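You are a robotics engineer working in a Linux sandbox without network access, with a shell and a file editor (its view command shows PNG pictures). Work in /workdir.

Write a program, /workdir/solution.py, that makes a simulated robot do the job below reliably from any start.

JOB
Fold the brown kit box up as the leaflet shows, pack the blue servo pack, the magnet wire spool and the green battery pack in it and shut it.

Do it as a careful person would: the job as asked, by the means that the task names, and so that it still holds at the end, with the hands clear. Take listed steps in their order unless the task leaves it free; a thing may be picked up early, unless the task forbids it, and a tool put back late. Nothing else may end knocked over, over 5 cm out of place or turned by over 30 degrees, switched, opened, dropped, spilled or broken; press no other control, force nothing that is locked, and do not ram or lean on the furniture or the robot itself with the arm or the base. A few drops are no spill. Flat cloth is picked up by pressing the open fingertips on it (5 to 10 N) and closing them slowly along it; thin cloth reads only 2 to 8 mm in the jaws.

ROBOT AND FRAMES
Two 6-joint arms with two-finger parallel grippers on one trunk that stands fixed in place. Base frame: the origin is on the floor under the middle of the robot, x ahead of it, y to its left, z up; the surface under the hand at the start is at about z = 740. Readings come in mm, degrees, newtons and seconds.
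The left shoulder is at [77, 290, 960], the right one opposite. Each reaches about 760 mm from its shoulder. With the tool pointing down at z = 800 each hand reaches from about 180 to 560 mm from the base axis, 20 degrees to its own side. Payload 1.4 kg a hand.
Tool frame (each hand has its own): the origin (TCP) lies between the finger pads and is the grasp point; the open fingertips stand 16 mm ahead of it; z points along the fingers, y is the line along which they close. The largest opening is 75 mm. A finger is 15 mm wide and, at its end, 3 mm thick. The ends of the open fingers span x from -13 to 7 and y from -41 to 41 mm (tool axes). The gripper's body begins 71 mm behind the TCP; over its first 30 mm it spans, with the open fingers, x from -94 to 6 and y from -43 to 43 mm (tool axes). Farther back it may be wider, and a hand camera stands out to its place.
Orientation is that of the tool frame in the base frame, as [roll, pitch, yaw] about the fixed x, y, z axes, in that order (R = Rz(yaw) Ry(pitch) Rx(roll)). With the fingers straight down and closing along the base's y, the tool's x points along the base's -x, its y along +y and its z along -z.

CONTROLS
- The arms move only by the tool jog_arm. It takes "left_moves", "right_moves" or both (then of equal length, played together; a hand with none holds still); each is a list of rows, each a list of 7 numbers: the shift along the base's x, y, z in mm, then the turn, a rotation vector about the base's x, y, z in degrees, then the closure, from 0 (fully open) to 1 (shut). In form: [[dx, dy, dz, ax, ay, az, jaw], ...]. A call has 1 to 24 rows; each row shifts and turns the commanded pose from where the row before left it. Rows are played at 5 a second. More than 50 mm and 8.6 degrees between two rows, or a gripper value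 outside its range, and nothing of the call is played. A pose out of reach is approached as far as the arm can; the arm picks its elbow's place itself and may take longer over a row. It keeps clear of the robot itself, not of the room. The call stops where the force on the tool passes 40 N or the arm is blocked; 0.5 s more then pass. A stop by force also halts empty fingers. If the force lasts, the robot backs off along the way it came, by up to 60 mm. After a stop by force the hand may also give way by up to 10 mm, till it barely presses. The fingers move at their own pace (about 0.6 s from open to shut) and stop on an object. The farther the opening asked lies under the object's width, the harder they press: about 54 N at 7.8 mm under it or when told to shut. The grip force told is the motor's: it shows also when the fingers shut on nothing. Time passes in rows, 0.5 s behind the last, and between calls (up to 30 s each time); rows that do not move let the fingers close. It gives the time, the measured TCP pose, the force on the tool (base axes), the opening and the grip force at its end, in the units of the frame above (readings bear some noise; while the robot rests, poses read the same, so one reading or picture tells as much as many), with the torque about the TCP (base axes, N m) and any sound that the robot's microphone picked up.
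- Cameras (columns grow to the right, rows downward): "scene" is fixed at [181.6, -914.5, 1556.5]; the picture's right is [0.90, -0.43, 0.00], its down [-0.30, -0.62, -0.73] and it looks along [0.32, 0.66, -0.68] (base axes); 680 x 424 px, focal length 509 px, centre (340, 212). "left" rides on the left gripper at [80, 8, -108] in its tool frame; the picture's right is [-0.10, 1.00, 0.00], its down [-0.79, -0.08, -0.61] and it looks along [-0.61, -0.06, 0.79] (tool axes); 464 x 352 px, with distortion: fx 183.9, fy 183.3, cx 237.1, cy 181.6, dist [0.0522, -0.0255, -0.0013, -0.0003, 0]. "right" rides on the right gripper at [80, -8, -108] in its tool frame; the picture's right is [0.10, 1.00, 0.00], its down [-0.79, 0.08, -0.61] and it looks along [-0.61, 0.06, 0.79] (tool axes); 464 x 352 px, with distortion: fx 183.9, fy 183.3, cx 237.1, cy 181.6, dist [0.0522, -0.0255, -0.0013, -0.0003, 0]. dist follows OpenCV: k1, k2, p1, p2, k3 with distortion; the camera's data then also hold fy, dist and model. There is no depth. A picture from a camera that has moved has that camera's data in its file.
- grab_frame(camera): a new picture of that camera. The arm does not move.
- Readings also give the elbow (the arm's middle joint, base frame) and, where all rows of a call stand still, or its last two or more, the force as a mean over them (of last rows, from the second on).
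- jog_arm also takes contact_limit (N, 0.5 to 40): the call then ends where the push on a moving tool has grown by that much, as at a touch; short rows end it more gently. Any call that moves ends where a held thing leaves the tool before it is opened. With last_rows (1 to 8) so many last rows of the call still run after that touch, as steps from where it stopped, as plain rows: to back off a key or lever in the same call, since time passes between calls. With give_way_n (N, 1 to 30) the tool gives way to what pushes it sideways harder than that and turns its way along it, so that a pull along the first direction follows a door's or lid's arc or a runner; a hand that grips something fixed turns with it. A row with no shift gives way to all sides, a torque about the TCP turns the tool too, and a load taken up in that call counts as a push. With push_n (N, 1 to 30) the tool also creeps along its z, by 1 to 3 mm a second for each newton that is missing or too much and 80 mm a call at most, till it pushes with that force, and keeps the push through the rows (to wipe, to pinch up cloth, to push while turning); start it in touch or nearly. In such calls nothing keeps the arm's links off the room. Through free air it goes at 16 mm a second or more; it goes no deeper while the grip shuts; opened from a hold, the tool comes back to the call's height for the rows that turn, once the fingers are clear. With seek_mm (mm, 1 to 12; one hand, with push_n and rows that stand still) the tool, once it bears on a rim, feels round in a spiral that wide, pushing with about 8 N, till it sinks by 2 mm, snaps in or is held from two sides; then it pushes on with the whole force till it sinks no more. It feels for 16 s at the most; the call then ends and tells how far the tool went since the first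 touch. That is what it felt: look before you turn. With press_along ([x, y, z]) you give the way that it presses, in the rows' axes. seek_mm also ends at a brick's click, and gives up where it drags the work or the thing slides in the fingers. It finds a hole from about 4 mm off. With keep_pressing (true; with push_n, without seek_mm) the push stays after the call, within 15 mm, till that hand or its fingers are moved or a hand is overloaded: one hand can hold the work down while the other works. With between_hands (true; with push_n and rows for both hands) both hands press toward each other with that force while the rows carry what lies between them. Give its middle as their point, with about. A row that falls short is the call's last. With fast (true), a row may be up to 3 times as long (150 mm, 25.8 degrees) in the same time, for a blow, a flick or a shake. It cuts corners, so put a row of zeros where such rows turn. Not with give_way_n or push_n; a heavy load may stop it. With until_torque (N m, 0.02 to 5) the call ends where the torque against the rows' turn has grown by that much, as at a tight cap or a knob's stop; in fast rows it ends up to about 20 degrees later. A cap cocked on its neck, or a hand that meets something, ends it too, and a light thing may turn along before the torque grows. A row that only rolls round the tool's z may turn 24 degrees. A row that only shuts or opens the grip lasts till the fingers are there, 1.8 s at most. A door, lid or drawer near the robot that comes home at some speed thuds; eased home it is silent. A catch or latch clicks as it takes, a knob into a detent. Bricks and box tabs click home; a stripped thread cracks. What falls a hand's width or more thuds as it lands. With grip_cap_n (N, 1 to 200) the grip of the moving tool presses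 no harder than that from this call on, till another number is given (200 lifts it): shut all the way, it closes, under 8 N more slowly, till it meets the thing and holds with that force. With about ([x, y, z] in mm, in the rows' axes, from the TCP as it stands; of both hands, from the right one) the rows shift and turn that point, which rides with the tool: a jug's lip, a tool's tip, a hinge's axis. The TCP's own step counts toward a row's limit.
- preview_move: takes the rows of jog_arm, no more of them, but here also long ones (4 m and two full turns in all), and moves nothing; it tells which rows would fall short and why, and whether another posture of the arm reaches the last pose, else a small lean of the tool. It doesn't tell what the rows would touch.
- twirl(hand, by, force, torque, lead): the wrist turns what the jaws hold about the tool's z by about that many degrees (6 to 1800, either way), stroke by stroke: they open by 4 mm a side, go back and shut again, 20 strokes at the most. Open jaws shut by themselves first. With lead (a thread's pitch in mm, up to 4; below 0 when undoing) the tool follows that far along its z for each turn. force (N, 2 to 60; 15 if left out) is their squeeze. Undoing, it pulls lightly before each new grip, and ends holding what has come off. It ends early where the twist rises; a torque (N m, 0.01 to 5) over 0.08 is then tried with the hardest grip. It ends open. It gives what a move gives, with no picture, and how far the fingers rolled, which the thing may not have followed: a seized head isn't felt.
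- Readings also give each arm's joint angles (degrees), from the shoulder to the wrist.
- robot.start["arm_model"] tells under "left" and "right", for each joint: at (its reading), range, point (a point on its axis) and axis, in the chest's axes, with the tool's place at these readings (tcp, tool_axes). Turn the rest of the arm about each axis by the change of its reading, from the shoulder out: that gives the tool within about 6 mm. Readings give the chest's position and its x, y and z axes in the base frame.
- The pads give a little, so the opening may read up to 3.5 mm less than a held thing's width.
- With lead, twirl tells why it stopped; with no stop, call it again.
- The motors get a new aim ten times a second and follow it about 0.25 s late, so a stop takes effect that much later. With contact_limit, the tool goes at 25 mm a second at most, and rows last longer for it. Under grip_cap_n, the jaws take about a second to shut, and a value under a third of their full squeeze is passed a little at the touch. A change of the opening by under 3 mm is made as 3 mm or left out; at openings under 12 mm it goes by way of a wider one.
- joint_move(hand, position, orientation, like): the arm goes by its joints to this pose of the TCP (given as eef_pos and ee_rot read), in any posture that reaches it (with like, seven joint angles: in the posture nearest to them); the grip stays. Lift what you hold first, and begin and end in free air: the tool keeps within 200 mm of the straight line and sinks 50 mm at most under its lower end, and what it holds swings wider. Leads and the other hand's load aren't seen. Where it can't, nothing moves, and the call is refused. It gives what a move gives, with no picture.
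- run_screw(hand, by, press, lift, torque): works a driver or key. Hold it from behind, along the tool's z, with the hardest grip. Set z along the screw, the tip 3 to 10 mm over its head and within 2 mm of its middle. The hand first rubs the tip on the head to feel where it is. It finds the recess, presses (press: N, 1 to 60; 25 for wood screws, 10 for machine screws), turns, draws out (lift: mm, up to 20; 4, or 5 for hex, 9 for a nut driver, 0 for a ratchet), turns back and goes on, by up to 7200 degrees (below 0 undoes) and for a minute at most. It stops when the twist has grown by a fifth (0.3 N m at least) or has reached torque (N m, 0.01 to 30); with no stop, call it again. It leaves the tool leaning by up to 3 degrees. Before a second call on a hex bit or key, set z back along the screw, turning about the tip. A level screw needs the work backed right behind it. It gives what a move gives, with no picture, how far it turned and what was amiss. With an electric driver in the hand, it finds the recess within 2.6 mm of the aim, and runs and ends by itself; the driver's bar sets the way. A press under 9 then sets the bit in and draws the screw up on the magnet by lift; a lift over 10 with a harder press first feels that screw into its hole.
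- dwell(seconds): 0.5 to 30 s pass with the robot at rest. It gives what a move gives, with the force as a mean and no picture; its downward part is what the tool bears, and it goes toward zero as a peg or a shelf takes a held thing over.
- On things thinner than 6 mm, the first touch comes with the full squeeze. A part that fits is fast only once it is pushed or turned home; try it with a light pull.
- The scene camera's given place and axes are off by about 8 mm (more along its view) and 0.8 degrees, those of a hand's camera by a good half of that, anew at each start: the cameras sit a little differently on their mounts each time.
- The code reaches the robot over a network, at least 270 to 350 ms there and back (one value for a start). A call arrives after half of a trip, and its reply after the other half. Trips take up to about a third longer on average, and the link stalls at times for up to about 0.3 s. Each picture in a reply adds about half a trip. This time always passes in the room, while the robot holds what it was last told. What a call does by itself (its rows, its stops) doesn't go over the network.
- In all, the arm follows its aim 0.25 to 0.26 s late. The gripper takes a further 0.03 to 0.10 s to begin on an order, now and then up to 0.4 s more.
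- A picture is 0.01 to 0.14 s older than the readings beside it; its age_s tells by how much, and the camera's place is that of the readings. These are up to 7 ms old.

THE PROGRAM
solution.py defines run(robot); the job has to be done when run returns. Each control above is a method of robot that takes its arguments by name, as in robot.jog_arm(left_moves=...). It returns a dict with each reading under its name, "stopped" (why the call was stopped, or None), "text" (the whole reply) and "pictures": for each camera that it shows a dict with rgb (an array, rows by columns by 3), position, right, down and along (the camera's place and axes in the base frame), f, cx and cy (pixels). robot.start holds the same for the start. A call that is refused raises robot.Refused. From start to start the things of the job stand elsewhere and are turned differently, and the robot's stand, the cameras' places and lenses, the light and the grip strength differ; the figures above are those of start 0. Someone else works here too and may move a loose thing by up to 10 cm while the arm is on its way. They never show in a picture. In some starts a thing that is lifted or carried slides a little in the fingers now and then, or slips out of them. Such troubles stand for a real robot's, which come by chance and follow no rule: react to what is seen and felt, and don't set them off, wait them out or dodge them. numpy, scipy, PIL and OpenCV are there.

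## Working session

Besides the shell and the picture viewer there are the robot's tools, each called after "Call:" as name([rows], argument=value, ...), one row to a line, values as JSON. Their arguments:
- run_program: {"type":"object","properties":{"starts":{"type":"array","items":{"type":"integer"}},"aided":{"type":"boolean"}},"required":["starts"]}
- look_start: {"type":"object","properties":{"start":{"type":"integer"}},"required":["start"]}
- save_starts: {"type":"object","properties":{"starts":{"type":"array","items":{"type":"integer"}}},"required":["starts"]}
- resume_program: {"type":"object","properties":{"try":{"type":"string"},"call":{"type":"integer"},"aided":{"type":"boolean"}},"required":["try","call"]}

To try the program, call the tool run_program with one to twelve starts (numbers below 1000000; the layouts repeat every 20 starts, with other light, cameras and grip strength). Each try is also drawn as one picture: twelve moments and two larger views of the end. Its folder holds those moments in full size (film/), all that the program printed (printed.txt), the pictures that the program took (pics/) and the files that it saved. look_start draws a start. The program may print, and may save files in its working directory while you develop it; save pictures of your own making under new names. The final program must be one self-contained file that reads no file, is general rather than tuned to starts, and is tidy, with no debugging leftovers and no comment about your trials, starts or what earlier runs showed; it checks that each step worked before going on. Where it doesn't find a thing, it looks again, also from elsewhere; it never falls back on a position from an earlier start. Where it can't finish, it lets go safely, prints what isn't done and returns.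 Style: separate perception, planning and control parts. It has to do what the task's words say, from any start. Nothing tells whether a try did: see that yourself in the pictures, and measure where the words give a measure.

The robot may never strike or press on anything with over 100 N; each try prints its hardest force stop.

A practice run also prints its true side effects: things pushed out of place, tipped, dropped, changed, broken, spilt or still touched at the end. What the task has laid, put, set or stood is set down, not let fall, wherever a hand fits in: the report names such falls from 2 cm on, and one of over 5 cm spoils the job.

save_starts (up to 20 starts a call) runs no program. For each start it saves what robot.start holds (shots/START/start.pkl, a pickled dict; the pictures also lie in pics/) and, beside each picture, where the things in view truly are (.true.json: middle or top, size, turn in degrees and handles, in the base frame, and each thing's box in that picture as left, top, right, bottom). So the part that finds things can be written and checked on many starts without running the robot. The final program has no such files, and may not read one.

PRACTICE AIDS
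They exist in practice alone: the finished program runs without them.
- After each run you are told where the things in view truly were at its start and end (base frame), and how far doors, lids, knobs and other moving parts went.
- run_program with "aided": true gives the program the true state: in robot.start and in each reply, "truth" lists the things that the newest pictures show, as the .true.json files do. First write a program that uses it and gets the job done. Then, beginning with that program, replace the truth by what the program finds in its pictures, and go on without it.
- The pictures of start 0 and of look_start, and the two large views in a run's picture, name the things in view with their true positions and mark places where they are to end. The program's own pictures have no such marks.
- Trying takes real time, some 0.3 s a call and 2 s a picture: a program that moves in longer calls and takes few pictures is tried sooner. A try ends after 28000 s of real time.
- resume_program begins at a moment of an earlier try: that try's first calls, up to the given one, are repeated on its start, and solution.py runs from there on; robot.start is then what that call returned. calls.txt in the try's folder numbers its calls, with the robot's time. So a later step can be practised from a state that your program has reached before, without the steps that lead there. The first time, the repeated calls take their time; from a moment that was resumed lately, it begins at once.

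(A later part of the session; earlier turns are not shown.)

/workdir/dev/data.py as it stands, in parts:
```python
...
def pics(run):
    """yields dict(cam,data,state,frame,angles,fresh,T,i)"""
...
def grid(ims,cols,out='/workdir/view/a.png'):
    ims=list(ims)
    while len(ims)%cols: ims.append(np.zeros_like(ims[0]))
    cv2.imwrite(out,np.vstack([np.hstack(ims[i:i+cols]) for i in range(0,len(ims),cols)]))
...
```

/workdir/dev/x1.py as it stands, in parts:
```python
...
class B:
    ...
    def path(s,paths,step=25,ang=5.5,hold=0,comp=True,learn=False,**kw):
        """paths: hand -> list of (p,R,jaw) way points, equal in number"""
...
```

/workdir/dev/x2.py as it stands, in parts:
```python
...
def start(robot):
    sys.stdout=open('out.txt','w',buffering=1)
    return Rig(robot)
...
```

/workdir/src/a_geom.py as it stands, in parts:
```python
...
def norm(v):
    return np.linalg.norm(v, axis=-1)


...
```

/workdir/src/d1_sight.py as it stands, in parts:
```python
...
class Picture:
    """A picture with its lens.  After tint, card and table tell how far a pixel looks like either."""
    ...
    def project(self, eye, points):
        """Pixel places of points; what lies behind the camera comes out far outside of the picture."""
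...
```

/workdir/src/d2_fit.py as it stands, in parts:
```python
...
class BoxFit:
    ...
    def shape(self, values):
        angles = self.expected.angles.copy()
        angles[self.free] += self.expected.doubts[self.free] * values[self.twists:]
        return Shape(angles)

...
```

```bash
cd /workdir; cat dev/hook.py; cat dev/dry.py dev/data.py; cat solution.py
```

```text
"""development wrapper: builds the program from src/, logs, and offers the truth"""
import sys,glob,pickle,time
exec(''.join(open(f).read() for f in sorted(glob.glob('/workdir/src/*.py'))))
np.set_printoptions(precision=1,suppress=True,linewidth=220)
NAMES={'':'base','left side':'fs','right side':'ns','left front ear':'ffe','right front ear':'nfe','left back ear':'fbe','right back ear':'nbe','front wall':'fw','wall top':'wt','inner wall':'iw','back wall':'bw','lid':'lid','lid flap':'flap','left lid wing':'fwing','right lid wing':'nwing','inside':'inside'}
class Spy:
    def __init__(s,robot,strict=True):
        s.robot=robot; s.start=robot.start; s.Refused=robot.Refused; s.T={}; s.log=[]; s.n=0; s.strict=strict; s.take('start',{},robot.start)
    def take(s,k,kw,r):
        s.seen={NAMES.get(t['name'].replace('brown kit box','').strip(),t['name']):t for t in r.get('truth',[])}; s.T.update(s.seen); s.log.append((k,kw,r)); s.time=r.get('time_s')
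        ex=[(a,v) for a,v in r.items() if not any(a.endswith(x) for x in ['_pos','_rot','_force','_torque','_width',' angles','_elbow','position','axes',' force']) and a not in ('text','truth','pictures','time_s','arm_model','stopped') and v is not None and 'joints allow' not in a and 'so far' not in a]
        if ex and k in('jog_arm','joint_move','dwell'): print(s.n,'NOTE',str(ex)[:330])
        return r
    def __getattr__(s,k):
        def f(**kw):
            s.n+=1; return s.take(k,kw,getattr(s.robot,k)(**kw))
        return f
    def state(s):
        b=s.T.get('base'); 
        return ('B(%.0f,%.0f,%.0f)%.0f/%.0f '%(*b['centre'],wrap(b['yaw']+180),b['tilt']) if b else '')+' '.join('%s=%.0f'%(k,t['now']) for k,t in s.seen.items() if 'now' in t and abs(t['now'])>0.9)
SPY=None
def DEV(*a):
    o=['%s g%s e%s F%s w%.0f'%(x.hand[0],x.goal,x.tip-x.goal,x.felt,x.width) if isinstance(x,Arm) else x for x in a]
    print(SPY.n,*o,SPY.state()[:22] if any(str(x).startswith('[') for x in o) else SPY.state())
def wrapped(f):
    def run(robot):
        global SPY
        sys.stdout=open('out.txt','w',buffering=1); SPY=Spy(robot)
        try: f(SPY)
        except (Stopped,Failed) as e: print('ABORT',repr(e)[:300])
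        finally:
            print('end',SPY.time); pickle.dump(SPY.log,open('log.pkl','wb'))
    return run
CORR={'left':vec(1,6,-1),'right':vec(1,1,-3)}
def true_frame(rig,cam='scene'):
    if cam and rig: rig.robot.grab_frame(camera=cam)
    b=SPY.T['base']; f=Frame(vec(*b['centre'][:2],740),wrap(b['yaw']+180))
    for h in CORR if rig else (): rig[h].frame=Frame(f.origin-CORR[h],f.yaw)
    return f
def desc(*st):
    return ' | '.join('%s %s room%.0f'%(s.hand[0],vec(*s.values),s.room) for s in st)
KEY={'far side':'fs','near side':'ns','far wing':'fwing','near wing':'nwing','flap':'flap','front':'fw','wall top':'wt','far front ear':'ffe','near front ear':'nfe','far back ear':'fbe','near back ear':'nbe'}
WATCHED=[]
def ang(n): return SPY.T[n]['now'] if n in SPY.T else 0.
def WATCH(): return '['+','.join('%.0f'%ang(n) if n in SPY.seen else '?' for n in WATCHED)+']'
def boot(robot):
    rig=Rig(robot)
    for a in rig.arms.values(): a.unsure=True
    rig.rest(rig['left'],rig['right']); true_frame(rig); return rig
def LOOK(arm,*keys):
    arm.rig.robot.grab_frame(camera=arm.hand); f=true_frame(None); arm.frame=Frame(f.origin-CORR[arm.hand],f.yaw); WATCHED[:]=keys
def t_crease(rig,c,blocks=(),enough=72,n=6):
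    H=Hands(rig); st=c.plan(true_frame(rig,None),blocks); print(c.panel,desc(st)); arm=rig[st.hand]
    k=KEY[c.panel]; keys=[k]+['iw']*(c is TOP)+[k[0]+'fe']*('side' in c.panel)
    rig.travel(arm,c.poses(*st.values)[0])
    for i in range(n):
        LOOK(arm,*keys); a=max(ang(k)+0.88*ang('iw')*(c is TOP),0)
        if a>=enough: break
        H.pinch_up(c,st,a,a>(46 if c is TOP else 38))
    DEV('creased',WATCH()); rig.rest(arm); true_frame(rig)
WALLS=[(82,97,-130,130,48),(-97,-82,-130,130,48)]
def t_ears(rig,ears,hand,hold,blocks):
    H=Hands(rig); f=true_frame(rig,None); sts=[e.plan(f,hand) for e in ears]; h=hold.plan(f,sts,blocks); print('ears',desc(*sts,h))
    holder=H.press_down(h.hand,hold.poses(*h.values)[1]); arm=rig[hand]
    for e,st in zip(ears,sts):
        k=KEY[e.panel]; rig.travel(arm,e.pose(*st.values,max(ang(k),0),88,30).raised(HOVER-5)); LOOK(arm,k,k[0]+'s'); H.fold_ear(e,st,ang(k[0]+'s') or 82,ang(k))
    rig.rest(arm); H.withdraw(holder); rig.rest(holder); true_frame(rig)
def why(st,frame,poses,blocks=(),avoid=None):
    for pose in poses(*st.values):
        hand=st.hand; tcp=pose.place-pose.axes@pose.point
        q,room=solve_joints(hand,frame.to_base(tcp),frame.axes@pose.axes); aim=q+deflection(hand,q,frame.to_base(pose.place),frame.axes@pose.push)
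        balls=ball_centres(hand,np.stack([aim,q])); fingers=tcp+apply(pose.axes,finger_outline(pose.gap))
        print('   q',q.round(0),'reach %.0f aimj %.0f'%(room+10,joint_room(aim)),'shelf',room_to_shelf(balls).round(0),'lead %.0f'%norm(tcp_pose(hand,aim)[0]-frame.to_base(tcp)),
          'fing %.0f balls %.0f'%(room_to_blocks(fingers,0,blocks),room_to_blocks(frame.from_base(balls[1][BEHIND_FINGERS]),BALLS[BEHIND_FINGERS,4],blocks)),
          '' if avoid is None else np.array([min(room_between(o,other).min() for o in balls) for other in avoid]).round(0))
BOXWALLS=[(82,95,-80,80,48),(-95,-82,-80,80,48),(25,95,-88,-70,56),(-95,-25,-88,-70,56)]
def t_roll(rig):
    H=Hands(rig); f=true_frame(rig,None); st=Roll().plan(f); hold=Hold(vec(0,-30,0),(25,12),20); h=hold.plan(f,[st],BOXWALLS); print('roll',desc(st,h))
    holder=H.press_down(h.hand,hold.poses(*h.values)[1]); arm=rig[st.hand]
    rig.travel(arm,Roll().poses(*st.values)[0]); LOOK(arm,'fw','wt','iw','ffe','nfe','fs','ns'); H.roll_over(st,ang('fw'))
    rig.rest(arm); H.withdraw(holder); rig.rest(holder); true_frame(rig); DEV('rolled')

def t_all_ears(rig):
    t_ears(rig,EARS[:2],'left',Hold(vec(0,-165,0),(35,30),12),WALLS+[(-95,-75,-256,-128,42),(75,95,-256,-128,42),(-75,75,-270,-258,42)])
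    t_ears(rig,EARS[2:],'right',Hold(vec(0,130,0),(40,25),12),[(-97,97,60,85,55)])
EARBLOCKS=[(-92,-25,62,85,53),(25,92,62,85,53),(82,92,-75,75,48),(-92,-82,-75,75,48)]


INBOX=[(82,115,-75,75,50),(-115,-82,-75,75,50),(-115,115,66,100,53),(25,115,-100,-70,49),(-115,-25,-100,-70,49),(-82,82,-130,-95,75),(-82,82,-165,-125,125),(-82,82,-195,-150,175)]
def t_pack(rig):
    for part in PARTS:
      for attempt in range(4):
        f=true_frame(rig); t=SPY.T[part.name]; c=vec(*t['centre'][:2],0); yaw=t['yaw']
        st=part.plan_taking(c,yaw,()); arm=rig[st.hand]; facing,lean,cross,spin=st.values
        lay=part.plan_laying(f,st.hand,lean,INBOX); print(part.name,desc(st,lay))
        box=arm.frame; arm.frame=Frame(BASE.origin-CORR[st.hand],0.); pose=part.taking(c,yaw,*st.values)
        rig.travel(arm,pose.raised(HOVER)); rig.robot.grab_frame(camera=arm.hand)
        arm.go(pose.raised(38)); rig.play(settle=True); rig.robot.grab_frame(camera=arm.hand)
        arm.go(pose,step=10).wait(1); rig.play(); DEV('down',arm,'[')
        arm.jaws(0).shift(-Z*(pose.gap-part.span(facing))/2*abs(sin(cross)),rows=4).wait(2); rig.play(grip_cap_n=40); DEV('grip',arm,'[')
        if facing%180 or lay.room<6:
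            way=(SHOULDER[arm.hand]-c)*vec(1,1,0); way*=1-480/norm(way); p=part.grip(c+way,yaw+facing+spin,lean,np.array(0.),0.)
            arm.shift(12*Z).go(p.raised(14)).go(p,step=6).wait(1); arm.jaws(pose.gap).wait(3).shift(70*Z); rig.play(); DEV('staged',arm,'['); rig.rest(arm); continue
        arm.shift(70*Z); rig.play(); arm.frame=box; p=part.laying(lean,*lay.values); gap=p.gap; p.gap=0.
        rig.travel(arm,p.raised(HOVER)); rig.robot.grab_frame(camera=arm.hand)
        arm.go(p.raised(20)).go(p,step=6).move(force=-2*Z).wait(1); rig.play(); DEV('laid',arm,'[')
        arm.move(force=ZERO).jaws(gap).wait(3).shift(70*Z); rig.play(); rig.robot.grab_frame(camera=arm.hand); rig.rest(arm)
        at=f.from_base(vec(*SPY.T[part.name]['centre'])); print(at)
        if norm(at)<80: break
def t_lid1(rig):
    H=Hands(rig); f=true_frame(rig,None); lid=Lid(); L,R=rig['left'],rig['right']
    st=lid.plan(f,lambda v:[lid.lifting(v,0),lid.lifting(v,52),lid.pushing(v,20,15),lid.pushing(v,108)]); v=st.values
    hold=Hold(vec(0,10,0),(35,25),10); h=hold.plan(f,[st],INBOX[:5]); print(desc(st,h)); H.press_down(h.hand,hold.poses(*h.values)[1])
    rig.travel(R,lid.lifting(v,0,36).raised(HOVER)); LOOK(R,'bw','lid','flap','fwing','nwing','fbe','nbe')
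    R.go(lid.lifting(v,0,36),step=15).jaws(0).wait(5); rig.play(grip_cap_n=15); DEV('grip',R,WATCH())
    for a in range(4,56,4):
        R.go(lid.lifting(v,a),rows=1)
        if a%16==4: rig.play(); DEV(a,R,WATCH())
    if OPEN_FLAP:
        q=lid.lifting(v,52); R.move(lid.corner(52)+16*lid.normal(-22)+v[1]*X,turn(X,22)@tool_axes(v[0])).wait(3); rig.play(); DEV('opened',R,WATCH()); R.move(lid.corner(46)+16*Z+v[1]*X,tool_axes(v[0]))
    for a in range(46,19,-6): R.go(lid.lifting(v,a),force=ZERO,rows=1) if not OPEN_FLAP else R.move(lid.corner(a)+16*Z+v[1]*X,force=ZERO,rows=1)
    if 0: R.go(lid.lifting(v,a),force=ZERO,rows=1)
    R.jaws(60).wait(3).shift(45*lid.normal(10)); rig.play(grip_cap_n=200); DEV('let go',R,WATCH())
    a=14; p=lid.pushing(v,a,12)
    R.go(p,place=None) if 0 else R.move(p.place-75*p.axes[:,2],p.axes,gap=75,point=p.point).go(p); rig.play(); DEV('behind',R,WATCH()); rig.robot.grab_frame(camera='right')
    for k,a in enumerate(np.linspace(a,108,19)):
        R.go(lid.pushing(v,a),rows=1)
        if k%5==4: rig.play(); DEV(a,R,WATCH())
    R.wait(2); rig.play(); DEV(a,R,WATCH()); rig.robot.grab_frame(camera='right')
    for a in np.arange(a,50,-7): R.go(lid.pushing(v,a),force=ZERO,rows=1)
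    R.go(lid.pushing(v,52,15)).shift(70*Z); rig.play(); DEV('released',R,WATCH()); rig.rest(R); H.withdraw(L); true_frame(rig)
    g=lambda *a: front_grip(0,np.array(0.),np.array(0.),*a)
    rig.travel(L,g(40).raised(HOVER)); L.go(g(40),step=15); rig.play(); L.jaws(0).wait(4); rig.play(grip_cap_n=20)
    L.shift(vec(-20,-45,0),step=10).wait(2).jaws(30).wait(2).shift(50*Z); rig.play(); rig.rest(L); true_frame(rig); DEV('dragged',L)
def t_lid2(rig,hold=0):
    H=Hands(rig); f=true_frame(rig,None); lid=Lid(); L,R=rig['left'],rig['right']
    st=lid.plan(f,lambda v:[lid.pushing(v,20,15),lid.pushing(v,110),lid.tucking(v,159,100,33,0,-3*Y),lid.pressing(v,180)]); print(desc(st)); v=st.values
    a=max(ang('bw')+ang('lid'),14); p=lid.pushing(v,a,12)
    rig.travel(R,Pose(p.place-80*p.axes[:,2],p.axes,p.point,p.gap)); LOOK(R,'bw','lid','flap','fwing','nwing'); R.go(p)
    for a0 in (90,132):
        for a in np.linspace(a,a0,int((a0-a)/5)+2)[1:]: R.go(lid.pushing(v,a),rows=1)
        rig.play(); DEV(a,R,WATCH())
    r=ang('flap')
    for a,fl,b,lift,fy,fz in ((134,r,29,0,0,-1),(140,r+12,30,5,0,-1.5),(146,(r+105)/2,31,5,-1,-1.5),(152,88,32,4,-2,-1.5),(156,98,33,2,-3,-1),(159,102,33,0,-3,-1),(162,104,28,-2,-2.5,-2),(166,102,20,-3,-2,-2)):
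        R.go(lid.tucking(v,a,fl,b,lift,vec(0,fy,fz)),rows=3).wait(1); rig.play(); DEV(a,'%.0f'%fl,R,WATCH())
        if a in(134,146,159): rig.robot.grab_frame(camera='right')
    R.go(lid.pressing(v,170),rows=4); rig.play(); DEV('170',R,WATCH())
    R.go(lid.pressing(v,180,-3*Z),rows=4).wait(2); rig.play(); DEV('180',R,WATCH())
    R.move(force=-8*Z+1*Y).wait(3); rig.play(); DEV('pressed',R,WATCH()); rig.robot.grab_frame(camera='right')
    for _ in range(hold): rig.robot.dwell(seconds=30)
    R.move(force=ZERO).shift(12*Z); rig.play(); DEV('off',R,WATCH()); R.shift(30*Z); rig.play(); DEV('off',R,WATCH()); rig.robot.grab_frame(camera='right')
    R.shift(70*Z); rig.rest(R); true_frame(rig); DEV('end',WATCH()); rig.robot.dwell(seconds=20); true_frame(rig); DEV('end',WATCH())
OPEN_FLAP=False
"""dry run of solution.py on an ideal fake robot: catches exceptions and unreachable poses"""
import sys,pickle,runpy,os,numpy as np
sys.path.insert(0,'/workdir/dev')
from x1 import *
class Fake:
    class Refused(Exception): pass
    def __init__(s,i):
        s.start=pickle.load(open(f'/workdir/shots/{i}/start.pkl','rb')); s.r={k:v for k,v in s.start.items()}
        from lay import layout
        s.r['truth']=s.start['truth']=list(layout(i).values()); s.r['stopped']=None
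        s.r={k:v for k,v in s.r.items() if k!='arm_model'}
    def jog_arm(s,left_moves=None,right_moves=None,**kw):
        for h,m in (('left',left_moves),('right',right_moves)):
            for row in m or []:
                s.r[h+'_eef_pos']=list(np.add(s.r[h+'_eef_pos'],row[:3])); s.r[h+'_ee_rot']=list(Ro.from_matrix(vr(row[3:6])@eul(s.r[h+'_ee_rot'])).as_euler('xyz',degrees=True)); s.r[h+'_gripper_width']=75*(1-row[6])
        return dict(s.r)
    def joint_move(s,hand,position,orientation): s.r[hand+'_eef_pos']=position; s.r[hand+'_ee_rot']=orientation; return dict(s.r)
    def grab_frame(s,camera): return dict(s.r)
    def dwell(s,seconds): return dict(s.r)
os.makedirs('/tmp/dry',exist_ok=True); os.chdir('/tmp/dry'); so=sys.stdout
runpy.run_path('/workdir/solution.py')['run'](Fake(15)); sys.stdout=so
L=open('out.txt').read().splitlines(); print(len(L),'lines'); print('\n'.join([l for l in L if 'UNREACH' in l][:8]))
"""pictures of earlier runs with the truth"""
import glob,pickle,sys,time,os
exec(''.join(open(f).read() for f in sorted(glob.glob('/workdir/src/*.py'))))
np.set_printoptions(precision=1,suppress=True,linewidth=220)
def tname(n):
    n=n.replace('brown kit box','').strip()
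    return {'':'floor','lid flap':'flap'}.get(n,n.replace('left','far').replace('right','near').replace('lid wing','wing'))
def pics(run):
    """yields dict(cam,data,state,frame,angles,fresh,T,i)"""
    log=pickle.load(open(glob.glob('/workdir/runs/'+run+'*/log.pkl')[0] if '_' not in run else '/workdir/runs/'+run+'/log.pkl','rb'))
    T={}; st=None; out=[]
    for i,(k,d,r) in enumerate(log):
        seen={tname(t['name']):t for t in r.get('truth',[])}; T.update(seen)
        if 'left_eef_pos' in r: st=r
        for cam,data in (r.get('pictures') or {}).items():
            if st is None or 'floor' not in T: continue
            b=T['floor']; out.append(dict(cam=cam,data=data,state=st,frame=Frame(vec(*b['centre'][:2],740),wrap(b['yaw']+180)),
                angles=vec(*[T.get(n,{}).get('now',np.nan) if n!='floor' else 0 for n in PANEL_NAMES]),fresh=np.array([n in seen for n in PANEL_NAMES]),T=dict(T),i=i,run=run))
    return out
def grid(ims,cols,out='/workdir/view/a.png'):
    ims=list(ims)
    while len(ims)%cols: ims.append(np.zeros_like(ims[0]))
    cv2.imwrite(out,np.vstack([np.hstack(ims[i:i+cols]) for i in range(0,len(ims),cols)]))
def overlay(p,eye,angles,text='',flip=True,sc=1.4):
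    im=cv2.resize(p.rgb[...,::-1].clip(0,255).astype(np.uint8),None,fx=sc,fy=sc,interpolation=cv2.INTER_CUBIC); e=Edges(p,eye,Shape(angles),range(15))
    for x,o,c in zip(e.pixels,e.outline,sample(p.clear,e.pixels)):
        if c>.5: cv2.circle(im,tuple(np.round(((x+.5)*sc-.5)*8).astype(int).tolist()),9,(0,0,255) if o else (255,255,0),-1,cv2.LINE_AA,3)
    if im.shape[1]/im.shape[0]<1.5: im=im[::-1,::-1].copy()
    else: im=cv2.resize(im[int(60*sc):int(320*sc),int(70*sc):int(413*sc)],(round(464*sc),round(352*sc)))
    cv2.putText(im,text,(4,18),0,.55,(0,255,255),2); return im
exec(open('/workdir/dev/hook.py').read())
@wrapped
def run(robot):
    rig=Rig(robot)
    rig.rest(rig['left'],rig['right']); robot.grab_frame(camera='scene')
    for h,s in (('left',1),('right',-1)):
        arm=rig[h]; robot.grab_frame(camera=h)
        for p,yaw,tilt in (((400,190,140),-60,(-8,8)),((470,90,125),10,(-22,10)),((350,110,130),-115,(5,-12))):
            rig.travel(arm,Pose(vec(p[0],s*p[1],p[2]),tool_axes(s*yaw,vec(tilt[0],s*tilt[1],0)),ZERO,FULL_GAP)); robot.grab_frame(camera=h)
        rig.rest(arm)
```

View /workdir/start0/pics/000_scene.png

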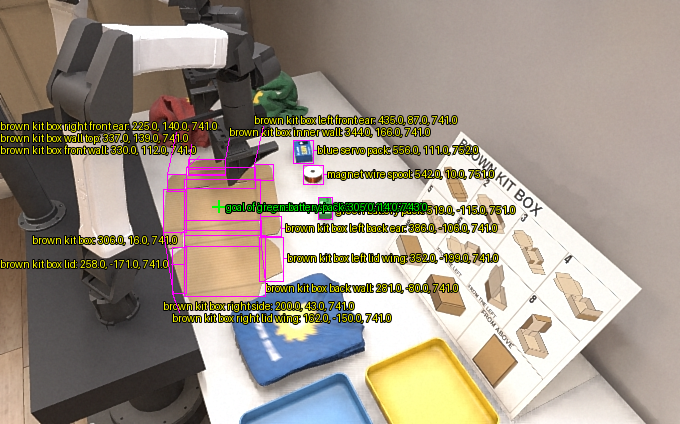

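```bash
cd /workdir; cat dev/v3.py dev/w0.py dev/w4.py dev/w5.py dev/lay.py; cat o
```

```text
from v0 import *
APEX=np.array([[5.,-39,16],[5.,39,16]])
def apexes(cam,p,R,lum=None):
    lum=cam.lum if lum is None else lum; out=[]
    for a in APEX:
        x,b=cam.proj(p+np.array([a,a+[-12,np.sign(a[1])*3,-30]])@R.T)[0]; x0,y0=np.round(x).astype(int)-[20,18]
        P=cv2.resize(lum[y0:y0+48,x0:x0+41],None,fx=4,fy=4,interpolation=cv2.INTER_CUBIC)
        dark=np.percentile(P[-60:],25); bg=np.percentile(P[:40],30)
        n,lab,st,_=cv2.connectedComponentsWithStats((P<(dark+bg)/2).astype(np.uint8)); k=np.bincount(lab[-8:].ravel(),minlength=n)[1:].argmax()+1
        yy,xx=np.nonzero(lab==k); i=np.argsort(yy,kind='stable')[:120]
        out.append([(xx[i].mean()+.5)/4-.5+x0,(yy[i].mean()+.5)/4-.5+y0-1.2,bg/dark])
    return np.array(out)
def mount(cam,p,R,X):
    P=p+APEX@R.T
    s=least_squares(lambda v:np.r_[(cam.proj(P,np.r_[R@v[:3],R@v[3:]])[0]-X[:,:2]).ravel()/.3,v[:3]/3,v[3:]/.3],np.zeros(6))
    return s.x,np.abs(s.fun[:4]).max()*.3
if __name__=='__main__':
  for h in H:
    M=[]
    for i in range(20):
        st=pickle.load(open(f'/workdir/shots/{i}/start.pkl','rb'))
        cam=Cam(st['pictures'][h]); p=np.array(st[h+'_eef_pos']); R=eul(st[h+'_ee_rot']); X=apexes(cam,p,R); m,r=mount(cam,p,R,X); M.append(np.r_[m,r,X[:,2].min(),R.T@(cam.p-p),cam.f[0]])
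    M=np.array(M); print(h); print(np.c_[np.arange(20),M]); g=(M[:,6]<.5)&(M[:,7]>1.8); print(g.sum(),'mean',M[g].mean(0),'sd',M[g].std(0))
import glob,pickle,sys
exec(''.join(open(f).read() for f in sorted(glob.glob('/workdir/src/[abc]_*.py'))))
from scipy.optimize import least_squares
np.set_printoptions(precision=1,suppress=True,linewidth=200)
D=pickle.load(open('/workdir/dev/cal.pkl','rb'))
for run in ('009_start15','009_start3'):
  for h in ('left','right'):
    d=[x for x in D if x[0]==run and x[1]==h and x[7]>60 and x[8]<.6]
    p=np.array([x[2] for x in d]);R=np.array([x[3] for x in d]);cp=np.array([x[4] for x in d]);cR=np.array([x[5] for x in d]);e=np.array([x[6] for x in d])
    q=solve_joints(h,p,R)[0]; mp=apply(np.swapaxes(R,1,2),cp-p); mR=np.swapaxes(R,1,2)@cR
    tp=cp+e[:,:3]; tR=turn(e[:,3:])@cR
    g=deflection(h,q,p-apply(R,vec(20,0,80)),-10*Z+0*p)
    def res(v,mode):
        P,A=tcp_pose(h,q+v[:6]+g*v[12]*(mode>0)+np.sign(g)*v[13:19]*(mode>1)); c=P+apply(A,mp+v[6:9]); C=A@turn(v[9:12])@mR
        r=Rotation.from_matrix(tR@np.swapaxes(C,1,2)).as_rotvec(degrees=True)
        return np.c_[tp-c+np.cross(np.radians(r),p-cp),r]
    for mode in (0,1,2):
        s=least_squares(lambda v:np.r_[(res(v,mode)/[1.5,1.5,1.5,.4,.4,.4]).ravel(),v[:6]/3,v[6:9]/3,v[9:12]/.3,v[12]/1,v[13:]/1],np.zeros(19),loss='soft_l1')
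        print(run,h,len(d),mode,'dq',s.x[:6],'m',s.x[6:12],'g %.2f'%s.x[12],s.x[13:],'rms',np.sqrt((res(s.x,mode)**2).mean(0)))
    if run=='009_start3': print(np.c_[q.round(0),res(s.x,2)])
exec(open('/workdir/dev/data.py').read())
ims=[]
for run in sorted(glob.glob('/workdir/runs/059*')):
    D=pics(os.path.basename(run)); row=[]
    for cam in ('scene','left','right'):
        d=[x for x in D if x['cam']==cam]; P=[Picture(x['data']) for x in d]; pal=Palette.learn(P)
        for x,p in zip(d,P):
            p.tint(pal); t=time.time()
            if cam=='scene':
                eye=p.eye.from_base(Frame(vec(380,30,740),0.)); s=fit_box(p,eye,np.zeros(15),np.zeros(15),pose_play(eye,60,17,6,.6),6000)
            else:
                eye=p.eye.from_base(x['frame']); s=fit_box(p,eye,np.zeros(15),np.zeros(15),pose_play(eye,8,1,10,4,eye.place+60*Z),2500)
            true=p.eye.from_base(x['frame']); rot=turn_of(s.eye.axes@true.axes.T)
            row.append('%s%.2f/%.0f r%.0f'%(cam[0],s.match,s.support,norm(rot))+('' if s.good else '!!'))
            if not s.good or s.match<.85: ims.append(overlay(p,s.eye,s.angles,run[-7:]+row[-1],sc=1))
    print(run[-7:],' '.join(row),'%.2fs'%(time.time()-t))
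if ims: grid(ims[:12],4)
exec(open('/workdir/dev/data.py').read())
rng=np.random.default_rng(1); ims=[]; pals={}
for cam in ('left','right','scene'):
    pals[cam]=Palette.learn([Picture(pickle.load(open('/workdir/shots/15/start.pkl','rb'))['pictures'][cam])])
runs=sys.argv[1].split(','); N=0; bad=0; E=[]
for run in runs:
  for x in pics(run):
    if x['cam']=='scene' or run=='036': continue
    a=x['angles'].copy()
    for k,n in enumerate(PANEL_NAMES):
        if np.isnan(a[k]):
            o=n.replace('far','X').replace('near','far').replace('X','near'); a[k]=np.nan_to_num(a[PANEL_NAMES.index(o)])
    p=Picture(x['data']).tint(pals[x['cam']]); true=p.eye.from_base(x['frame'])
    locked=a[PANEL_NAMES.index('inner wall')]>85
    d=np.where(np.abs(a)<2,0,2.5); cand=[k for k in range(15) if abs(a[k])>=2 and x['fresh'][k] and not(locked and ('front' in PANEL_NAMES[k] or 'side' in PANEL_NAMES[k] or k in(2,3)))]
    ref=BoxFit(p,Sighting(true,pose_play(true,.5,.2,5,1),a,d)).solve()
    loose=list(rng.permutation(cand)[:2]); d[loose]=10; a0=a+d*rng.normal(size=15)*.8
    play=pose_play(true,6,2,3,.7); eye=ref.eye.moved(pose_play(true,6,2,0,0)@rng.normal(size=9)); t=time.time()
    s=BoxFit(p,Sighting(eye,play,a0,d)).solve(); t=time.time()-t
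    tip=lambda e:e.place+e.axes@vec(0,-15,145)
    err=tip(s.eye)-tip(ref.eye); ae=[(s.angles-a)[k] for k in loose]; N+=1; E.append(err)
    line='%s/%d%s m%.2f/%.0f ref%.2f tip%s(%.1f) %s'%(run,x['i'],x['cam'][0],s.match,s.support,ref.match,err,s.doubt_at(tip(s.eye)),' '.join('%s %.0f%+.0f(%.1f)'%(PANEL_NAMES[k],a[k],e,s.doubts[k]) for k,e in zip(loose,ae)))
    if not s.good or norm(err)>3 or any(abs(e)>5 and s.doubts[k]<4 for k,e in zip(loose,ae)):
        bad+=1; print(line,'%.2fs'%t); ims.append(overlay(p,s.eye,s.angles,line[:22],sc=1.1))
print(N,bad,np.median(np.abs(E),0))
if ims: grid(ims[:12],3)
import json,glob,numpy as np
def layout(i):
    T={}
    for c in ('scene','left','right'):
        d=json.load(open(f'/workdir/shots/{i}/pics/000_{c}.true.json'))
        for t in [v for v in d.values() if isinstance(v,list)][0]: T.setdefault(t['name'],t)
    return T
if __name__=='__main__':
  for i in range(20):
    T=layout(i); f=lambda n,y=True:('%4d %4d'%tuple(T[n]['centre'][:2])+(' %4d'%T[n].get('yaw',0) if y else '')) if n in T else '   -    -'+('    -' if y else '')
    b=T['brown kit box']
    print('%2d'%i,'box %d %4d %3d'%(*b['centre'][:2],b['yaw']%360-180),'| B',f('blue servo pack'),'S',f('magnet wire spool',0),'G',f('green battery pack'),'| blue',f('folded blue t-shirt',0),'red',f('red t-shirt',0),'grn',f('green t-shirt',0),'tray',f('blue tray',0),[k for k in T if not any(w in k for w in ('box','pack','spool','shirt','tray'))])
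#!/bin/bash
cat $(ls -d /workdir/runs/*|tail -${1:-1}|head -1)/out.txt
```

```bash
cd /workdir; python dev/lay.py | cut -c1-175; cat > dev/y0.py <<'E'
exec(open('/workdir/dev/data.py').read())
ims=[]
for run in ('059_start1','059_start9','059_start12','059_start18'):
    D=pics(run)
    for n in ('blue servo pack','green battery pack','magnet wire spool'):
        c=vec(*D[-1]['T'][n]['centre']); row=[]
        for x in D[3:]:
            p=Picture(x['data']); px=p.project(p.eye,c[None])[0]; d=norm(c-p.eye.place)/p.focal[0]
            if 25<px[0]<p.rgb.shape[1]-25 and 25<px[1]<p.rgb.shape[0]-90: row.append((d,x,px))
        for d,x,px in sorted(row,key=lambda r:r[0])[:2]+[r for r in row if r[1]['cam']=='scene'][:1]:
            im=cv2.getRectSubPix(np.asarray(x['data']['rgb'])[...,::-1].copy(),(int(150/d),int(150/d)),tuple(px)); im=cv2.resize(im,(150,150),interpolation=cv2.INTER_CUBIC); ims.append(im if x['cam']=='scene' else im[::-1,::-1])
        while len(ims)%3: ims.append(ims[0]*0)
grid(ims,9)
print({k:v for k,v in D[4]['data'].items() if k!='rgb'})
print({k:(v['centre'],v.get('size')) for k,v in D[-1]['T'].items() if k not in PANEL_NAMES})
E
python dev/y0.py
```

```text
 0 box 306   16 -14 | B  556  111   74 S  542   10 G  519 -115   67 | blue    -    - red    -    - grn    -    - tray    -    - []
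 1 box 305   -3 -23 | B  550   15   24 S  555  -72 G  516 -204  -10 | blue    -    - red  295  301 grn    -    - tray    -    - []
 2 box 353   72  30 | B  559  133  -86 S  580    9 G  586 -106 -109 | blue    -    - red  345  402 grn    -    - tray    -    - []
 3 box 342   32 -25 | B  526  123  157 S  520   -8 G  545 -137  -77 | blue    -    - red    -    - grn    -    - tray    -    - []
 4 box 281  -13   3 | B  539   60  -81 S  549  -86 G  519 -194  -91 | blue    -    - red  295  301 grn    -    - tray    -    - []
 5 box 342   29  -8 | B  600  102 -121 S  595  -20 G  569 -163  154 | blue    -    - red  345  352 grn    -    - tray    -    - []
 6 box 327  -20   3 | B  599   72  -62 S  586  -22 G  574 -161   86 | blue    -    - red  345  301 grn    -    - tray    -    - []
 7 box 335   -9   5 | B  527   30   91 S  554  -98 G  541 -191  165 | blue    -    - red    -    - grn    -    - tray    -    - []
 8 box 340  105   4 | B  556  125  101 S  507    4 G  524 -105  173 | blue    -    - red  295  402 grn    -    - tray    -    - []
 9 box 501  121 -14 | B  664  133   77 S  665   46 G  646 -105  130 | blue    -    - red  395  401 grn    -    - tray    -    - []
10 box 447    5  -6 | B  627   33  -22 S  649 -117 G  626 -201  110 | blue    -    - red  395  302 grn    -    - tray    -    - []
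11 box 336  100   2 | B  577  175   99 S  606   42 G  553  -61   89 | blue    -    - red    -    - grn    -    - tray    -    - []
12 box 298   78  35 | B  551  172   88 S  535   24 G  553 -116  123 | blue    -    - red    -    - grn    -    - tray    -    - []
13 box 409   86  -2 | B  617   93   72 S  667  -18 G  644 -118 -139 | blue  446 -350 red  395  402 grn    -    - tray    -    - []
14 box 295  120  27 | B  567  214   23 S  536   88 G  537  -61 -108 | blue    -    - red    -    - grn    -    - tray    -    - []
15 box 370   62   1 | B  599  108   80 S  598  -19 G  564 -115 -117 | blue    -    - red    -    - grn    -    - tray    -    - []
16 box 397  133   1 | B  580  218 -103 S  603  122 G  595  -56  -14 | blue    -    - red  345  452 grn    -    - tray    -    - []
17 box 336   55   4 | B  580  123  176 S  584   33 G  589  -62  -92 | blue  396 -350 red  345  402 grn    -    - tray  329 -570 []
18 box 295  -95  19 | B  525   -1  -90 S  513 -101 G  550 -216  132 | blue    -    - red    -    - grn    -    - tray    -    - []
19 box 361  141  19 | B  616  181   58 S  566   89 G  576    8  -69 | blue    -    - red    -    - grn    -    - tray    -    - []
{'position': array([ 208.2,  352.6, 1033.2]), 'right': array([0.1, 1. , 0. ]), 'down': array([ 0.8, -0.1,  0.6]), 'along': array([ 0.6, -0.1, -0.8]), 'f': 183.9, 'cx': 237.1, 'cy': 181.6, 'fy': 183.3, 'dist': array([ 0.1, -0. , -0. , -0. ,  0. ]), 'model': 'radial', 'age_s': 0.085}Traceback (most recent call last):
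  File "/workdir/dev/y0.py", line 15, in <module>
    print({k:(v['centre'],v.get('size')) for k,v in D[-1]['T'].items() if k not in PANEL_NAMES})
              ~^^^^^^^^^^
KeyError: 'centre'
```

View /workdir/view/a.png

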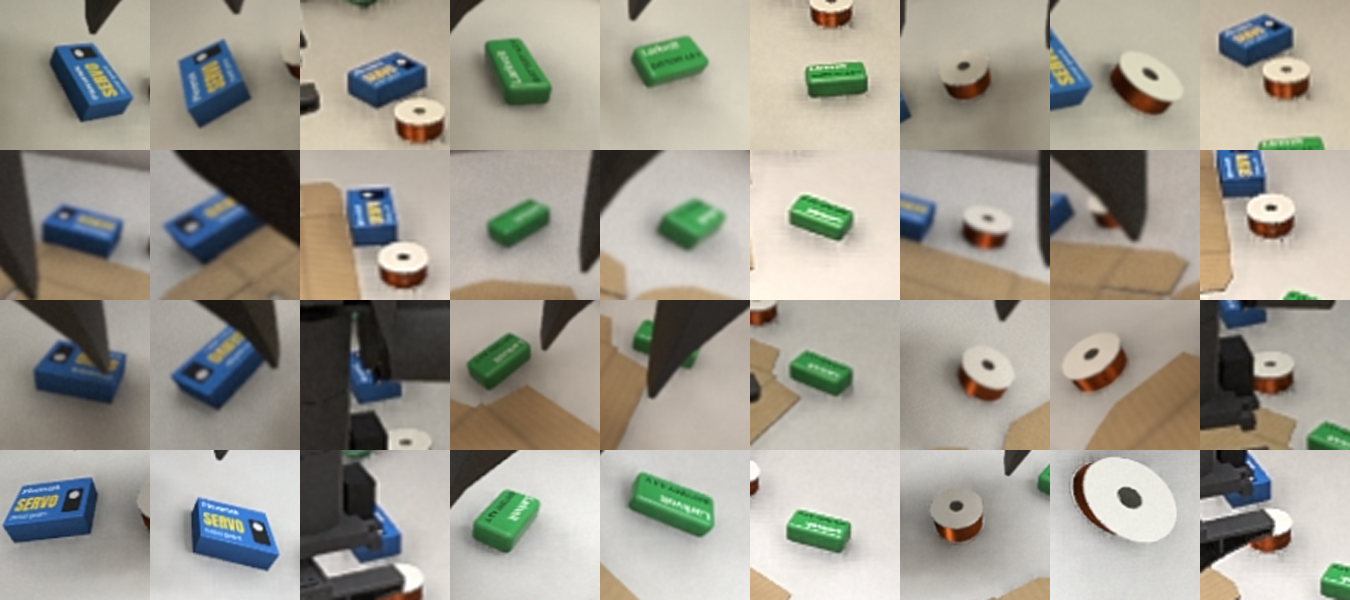

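```bash
cd /workdir; cat > dev/y1.py <<'E'
exec(open('/workdir/dev/data.py').read())
ims=[]
for run in sorted(glob.glob('/workdir/runs/059*')):
    D=pics(os.path.basename(run)); x=[x for x in D if x['cam']=='scene'][1]
    im=cv2.resize(np.asarray(x['data']['rgb'])[...,::-1],(476,297),interpolation=cv2.INTER_AREA); cv2.putText(im,run[-7:],(300,20),0,.6,(0,0,255),2); ims.append(im)
    print(run[-7:],x['data']['position'],x['data']['along'].round(2),x['data']['f'])
grid(ims,3)
print({k:(v.get('centre',v.get('top')),v.get('size')) for k,v in D[-1]['T'].items() if k not in PANEL_NAMES})
print(repr(D[4]['data']['right'].tolist()))
for i in range(20):
    s=pickle.load(open(f'/workdir/shots/{i}/start.pkl','rb')); print(i,s['pictures']['scene']['position'],end=' ')
E
python dev/y1.py
```

```text
_start1 [  219.3 -1108.8  1377.5] [ 0.3  0.8 -0.5] 538.6
start10 [ 264.1 -977.  1535.6] [ 0.3  0.7 -0.7] 489.8
start12 [ 186.6 -987.3 1436.2] [ 0.3  0.8 -0.6] 522.9
start17 [  59.8 -168.8 1830.2] [ 0.3  0.  -0.9] 574.1
start18 [   84.6 -1069.8  1479. ] [ 0.3  0.7 -0.6] 570.5
_start3 [  81.1 -983.  1372.3] [ 0.4  0.8 -0.5] 573.3
_start6 [ 155.9 -976.8 1555. ] [ 0.4  0.7 -0.7] 541.5
_start9 [ 295.  -916.5 1522.5] [ 0.3  0.7 -0.7] 471.3
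{'blue servo pack': ([664.0, 133.0, 752.0], [66.0, 44.0, 24.0]), 'inside': ([501.0, 119.0, 743.0], [141.0, 112.0]), 'magnet wire spool': ([665.0, 46.0, 751.0], [48.0, 48.0, 23.0]), 'green battery pack': ([646.0, -105.0, 751.0], [60.0, 32.0, 22.0]), 'red t-shirt': ([395.0, 401.0, 775.0], None), 'folded blue t-shirt': ([449.0, -346.0, 750.0], [189.0, 229.0, 21.0]), 'blue tray': ([379.0, -570.0, 757.0], [200.0, 190.0, 35.0])}
[0.0933, 0.9956, -0.0014]
0 [ 181.6 -914.5 1556.5] 1 [  219.3 -1108.8  1377.5] 2 [ 203.9 -993.6 1396.7] 3 [  81.1 -983.  1372.3] 4 [  187.7 -1052.9  1467.1] 5 [   62.8 -1221.5  1716.9] 6 [ 155.9 -976.8 1555. ] 7 [   45.8 -1037.6  1416.8] 8 [  -47.5 -1141.6  1701.6] 9 [ 295.  -916.5 1522.5] 10 [ 264.1 -977.  1535.6] 11 [ -34.5 -847.3 1380.7] 12 [ 186.6 -987.3 1436.2] 13 [  44.1 -836.9 1561.7] 14 [ 196.5 -885.8 1486.4] 15 [ -40.3 -905.7 1396.7] 16 [ 102.1 -833.3 1504.9] 17 [  59.8 -168.8 1830.2] 18 [   84.6 -1069.8  1479. ] 19 [ 179.6 -848.6 1468.5] 
```

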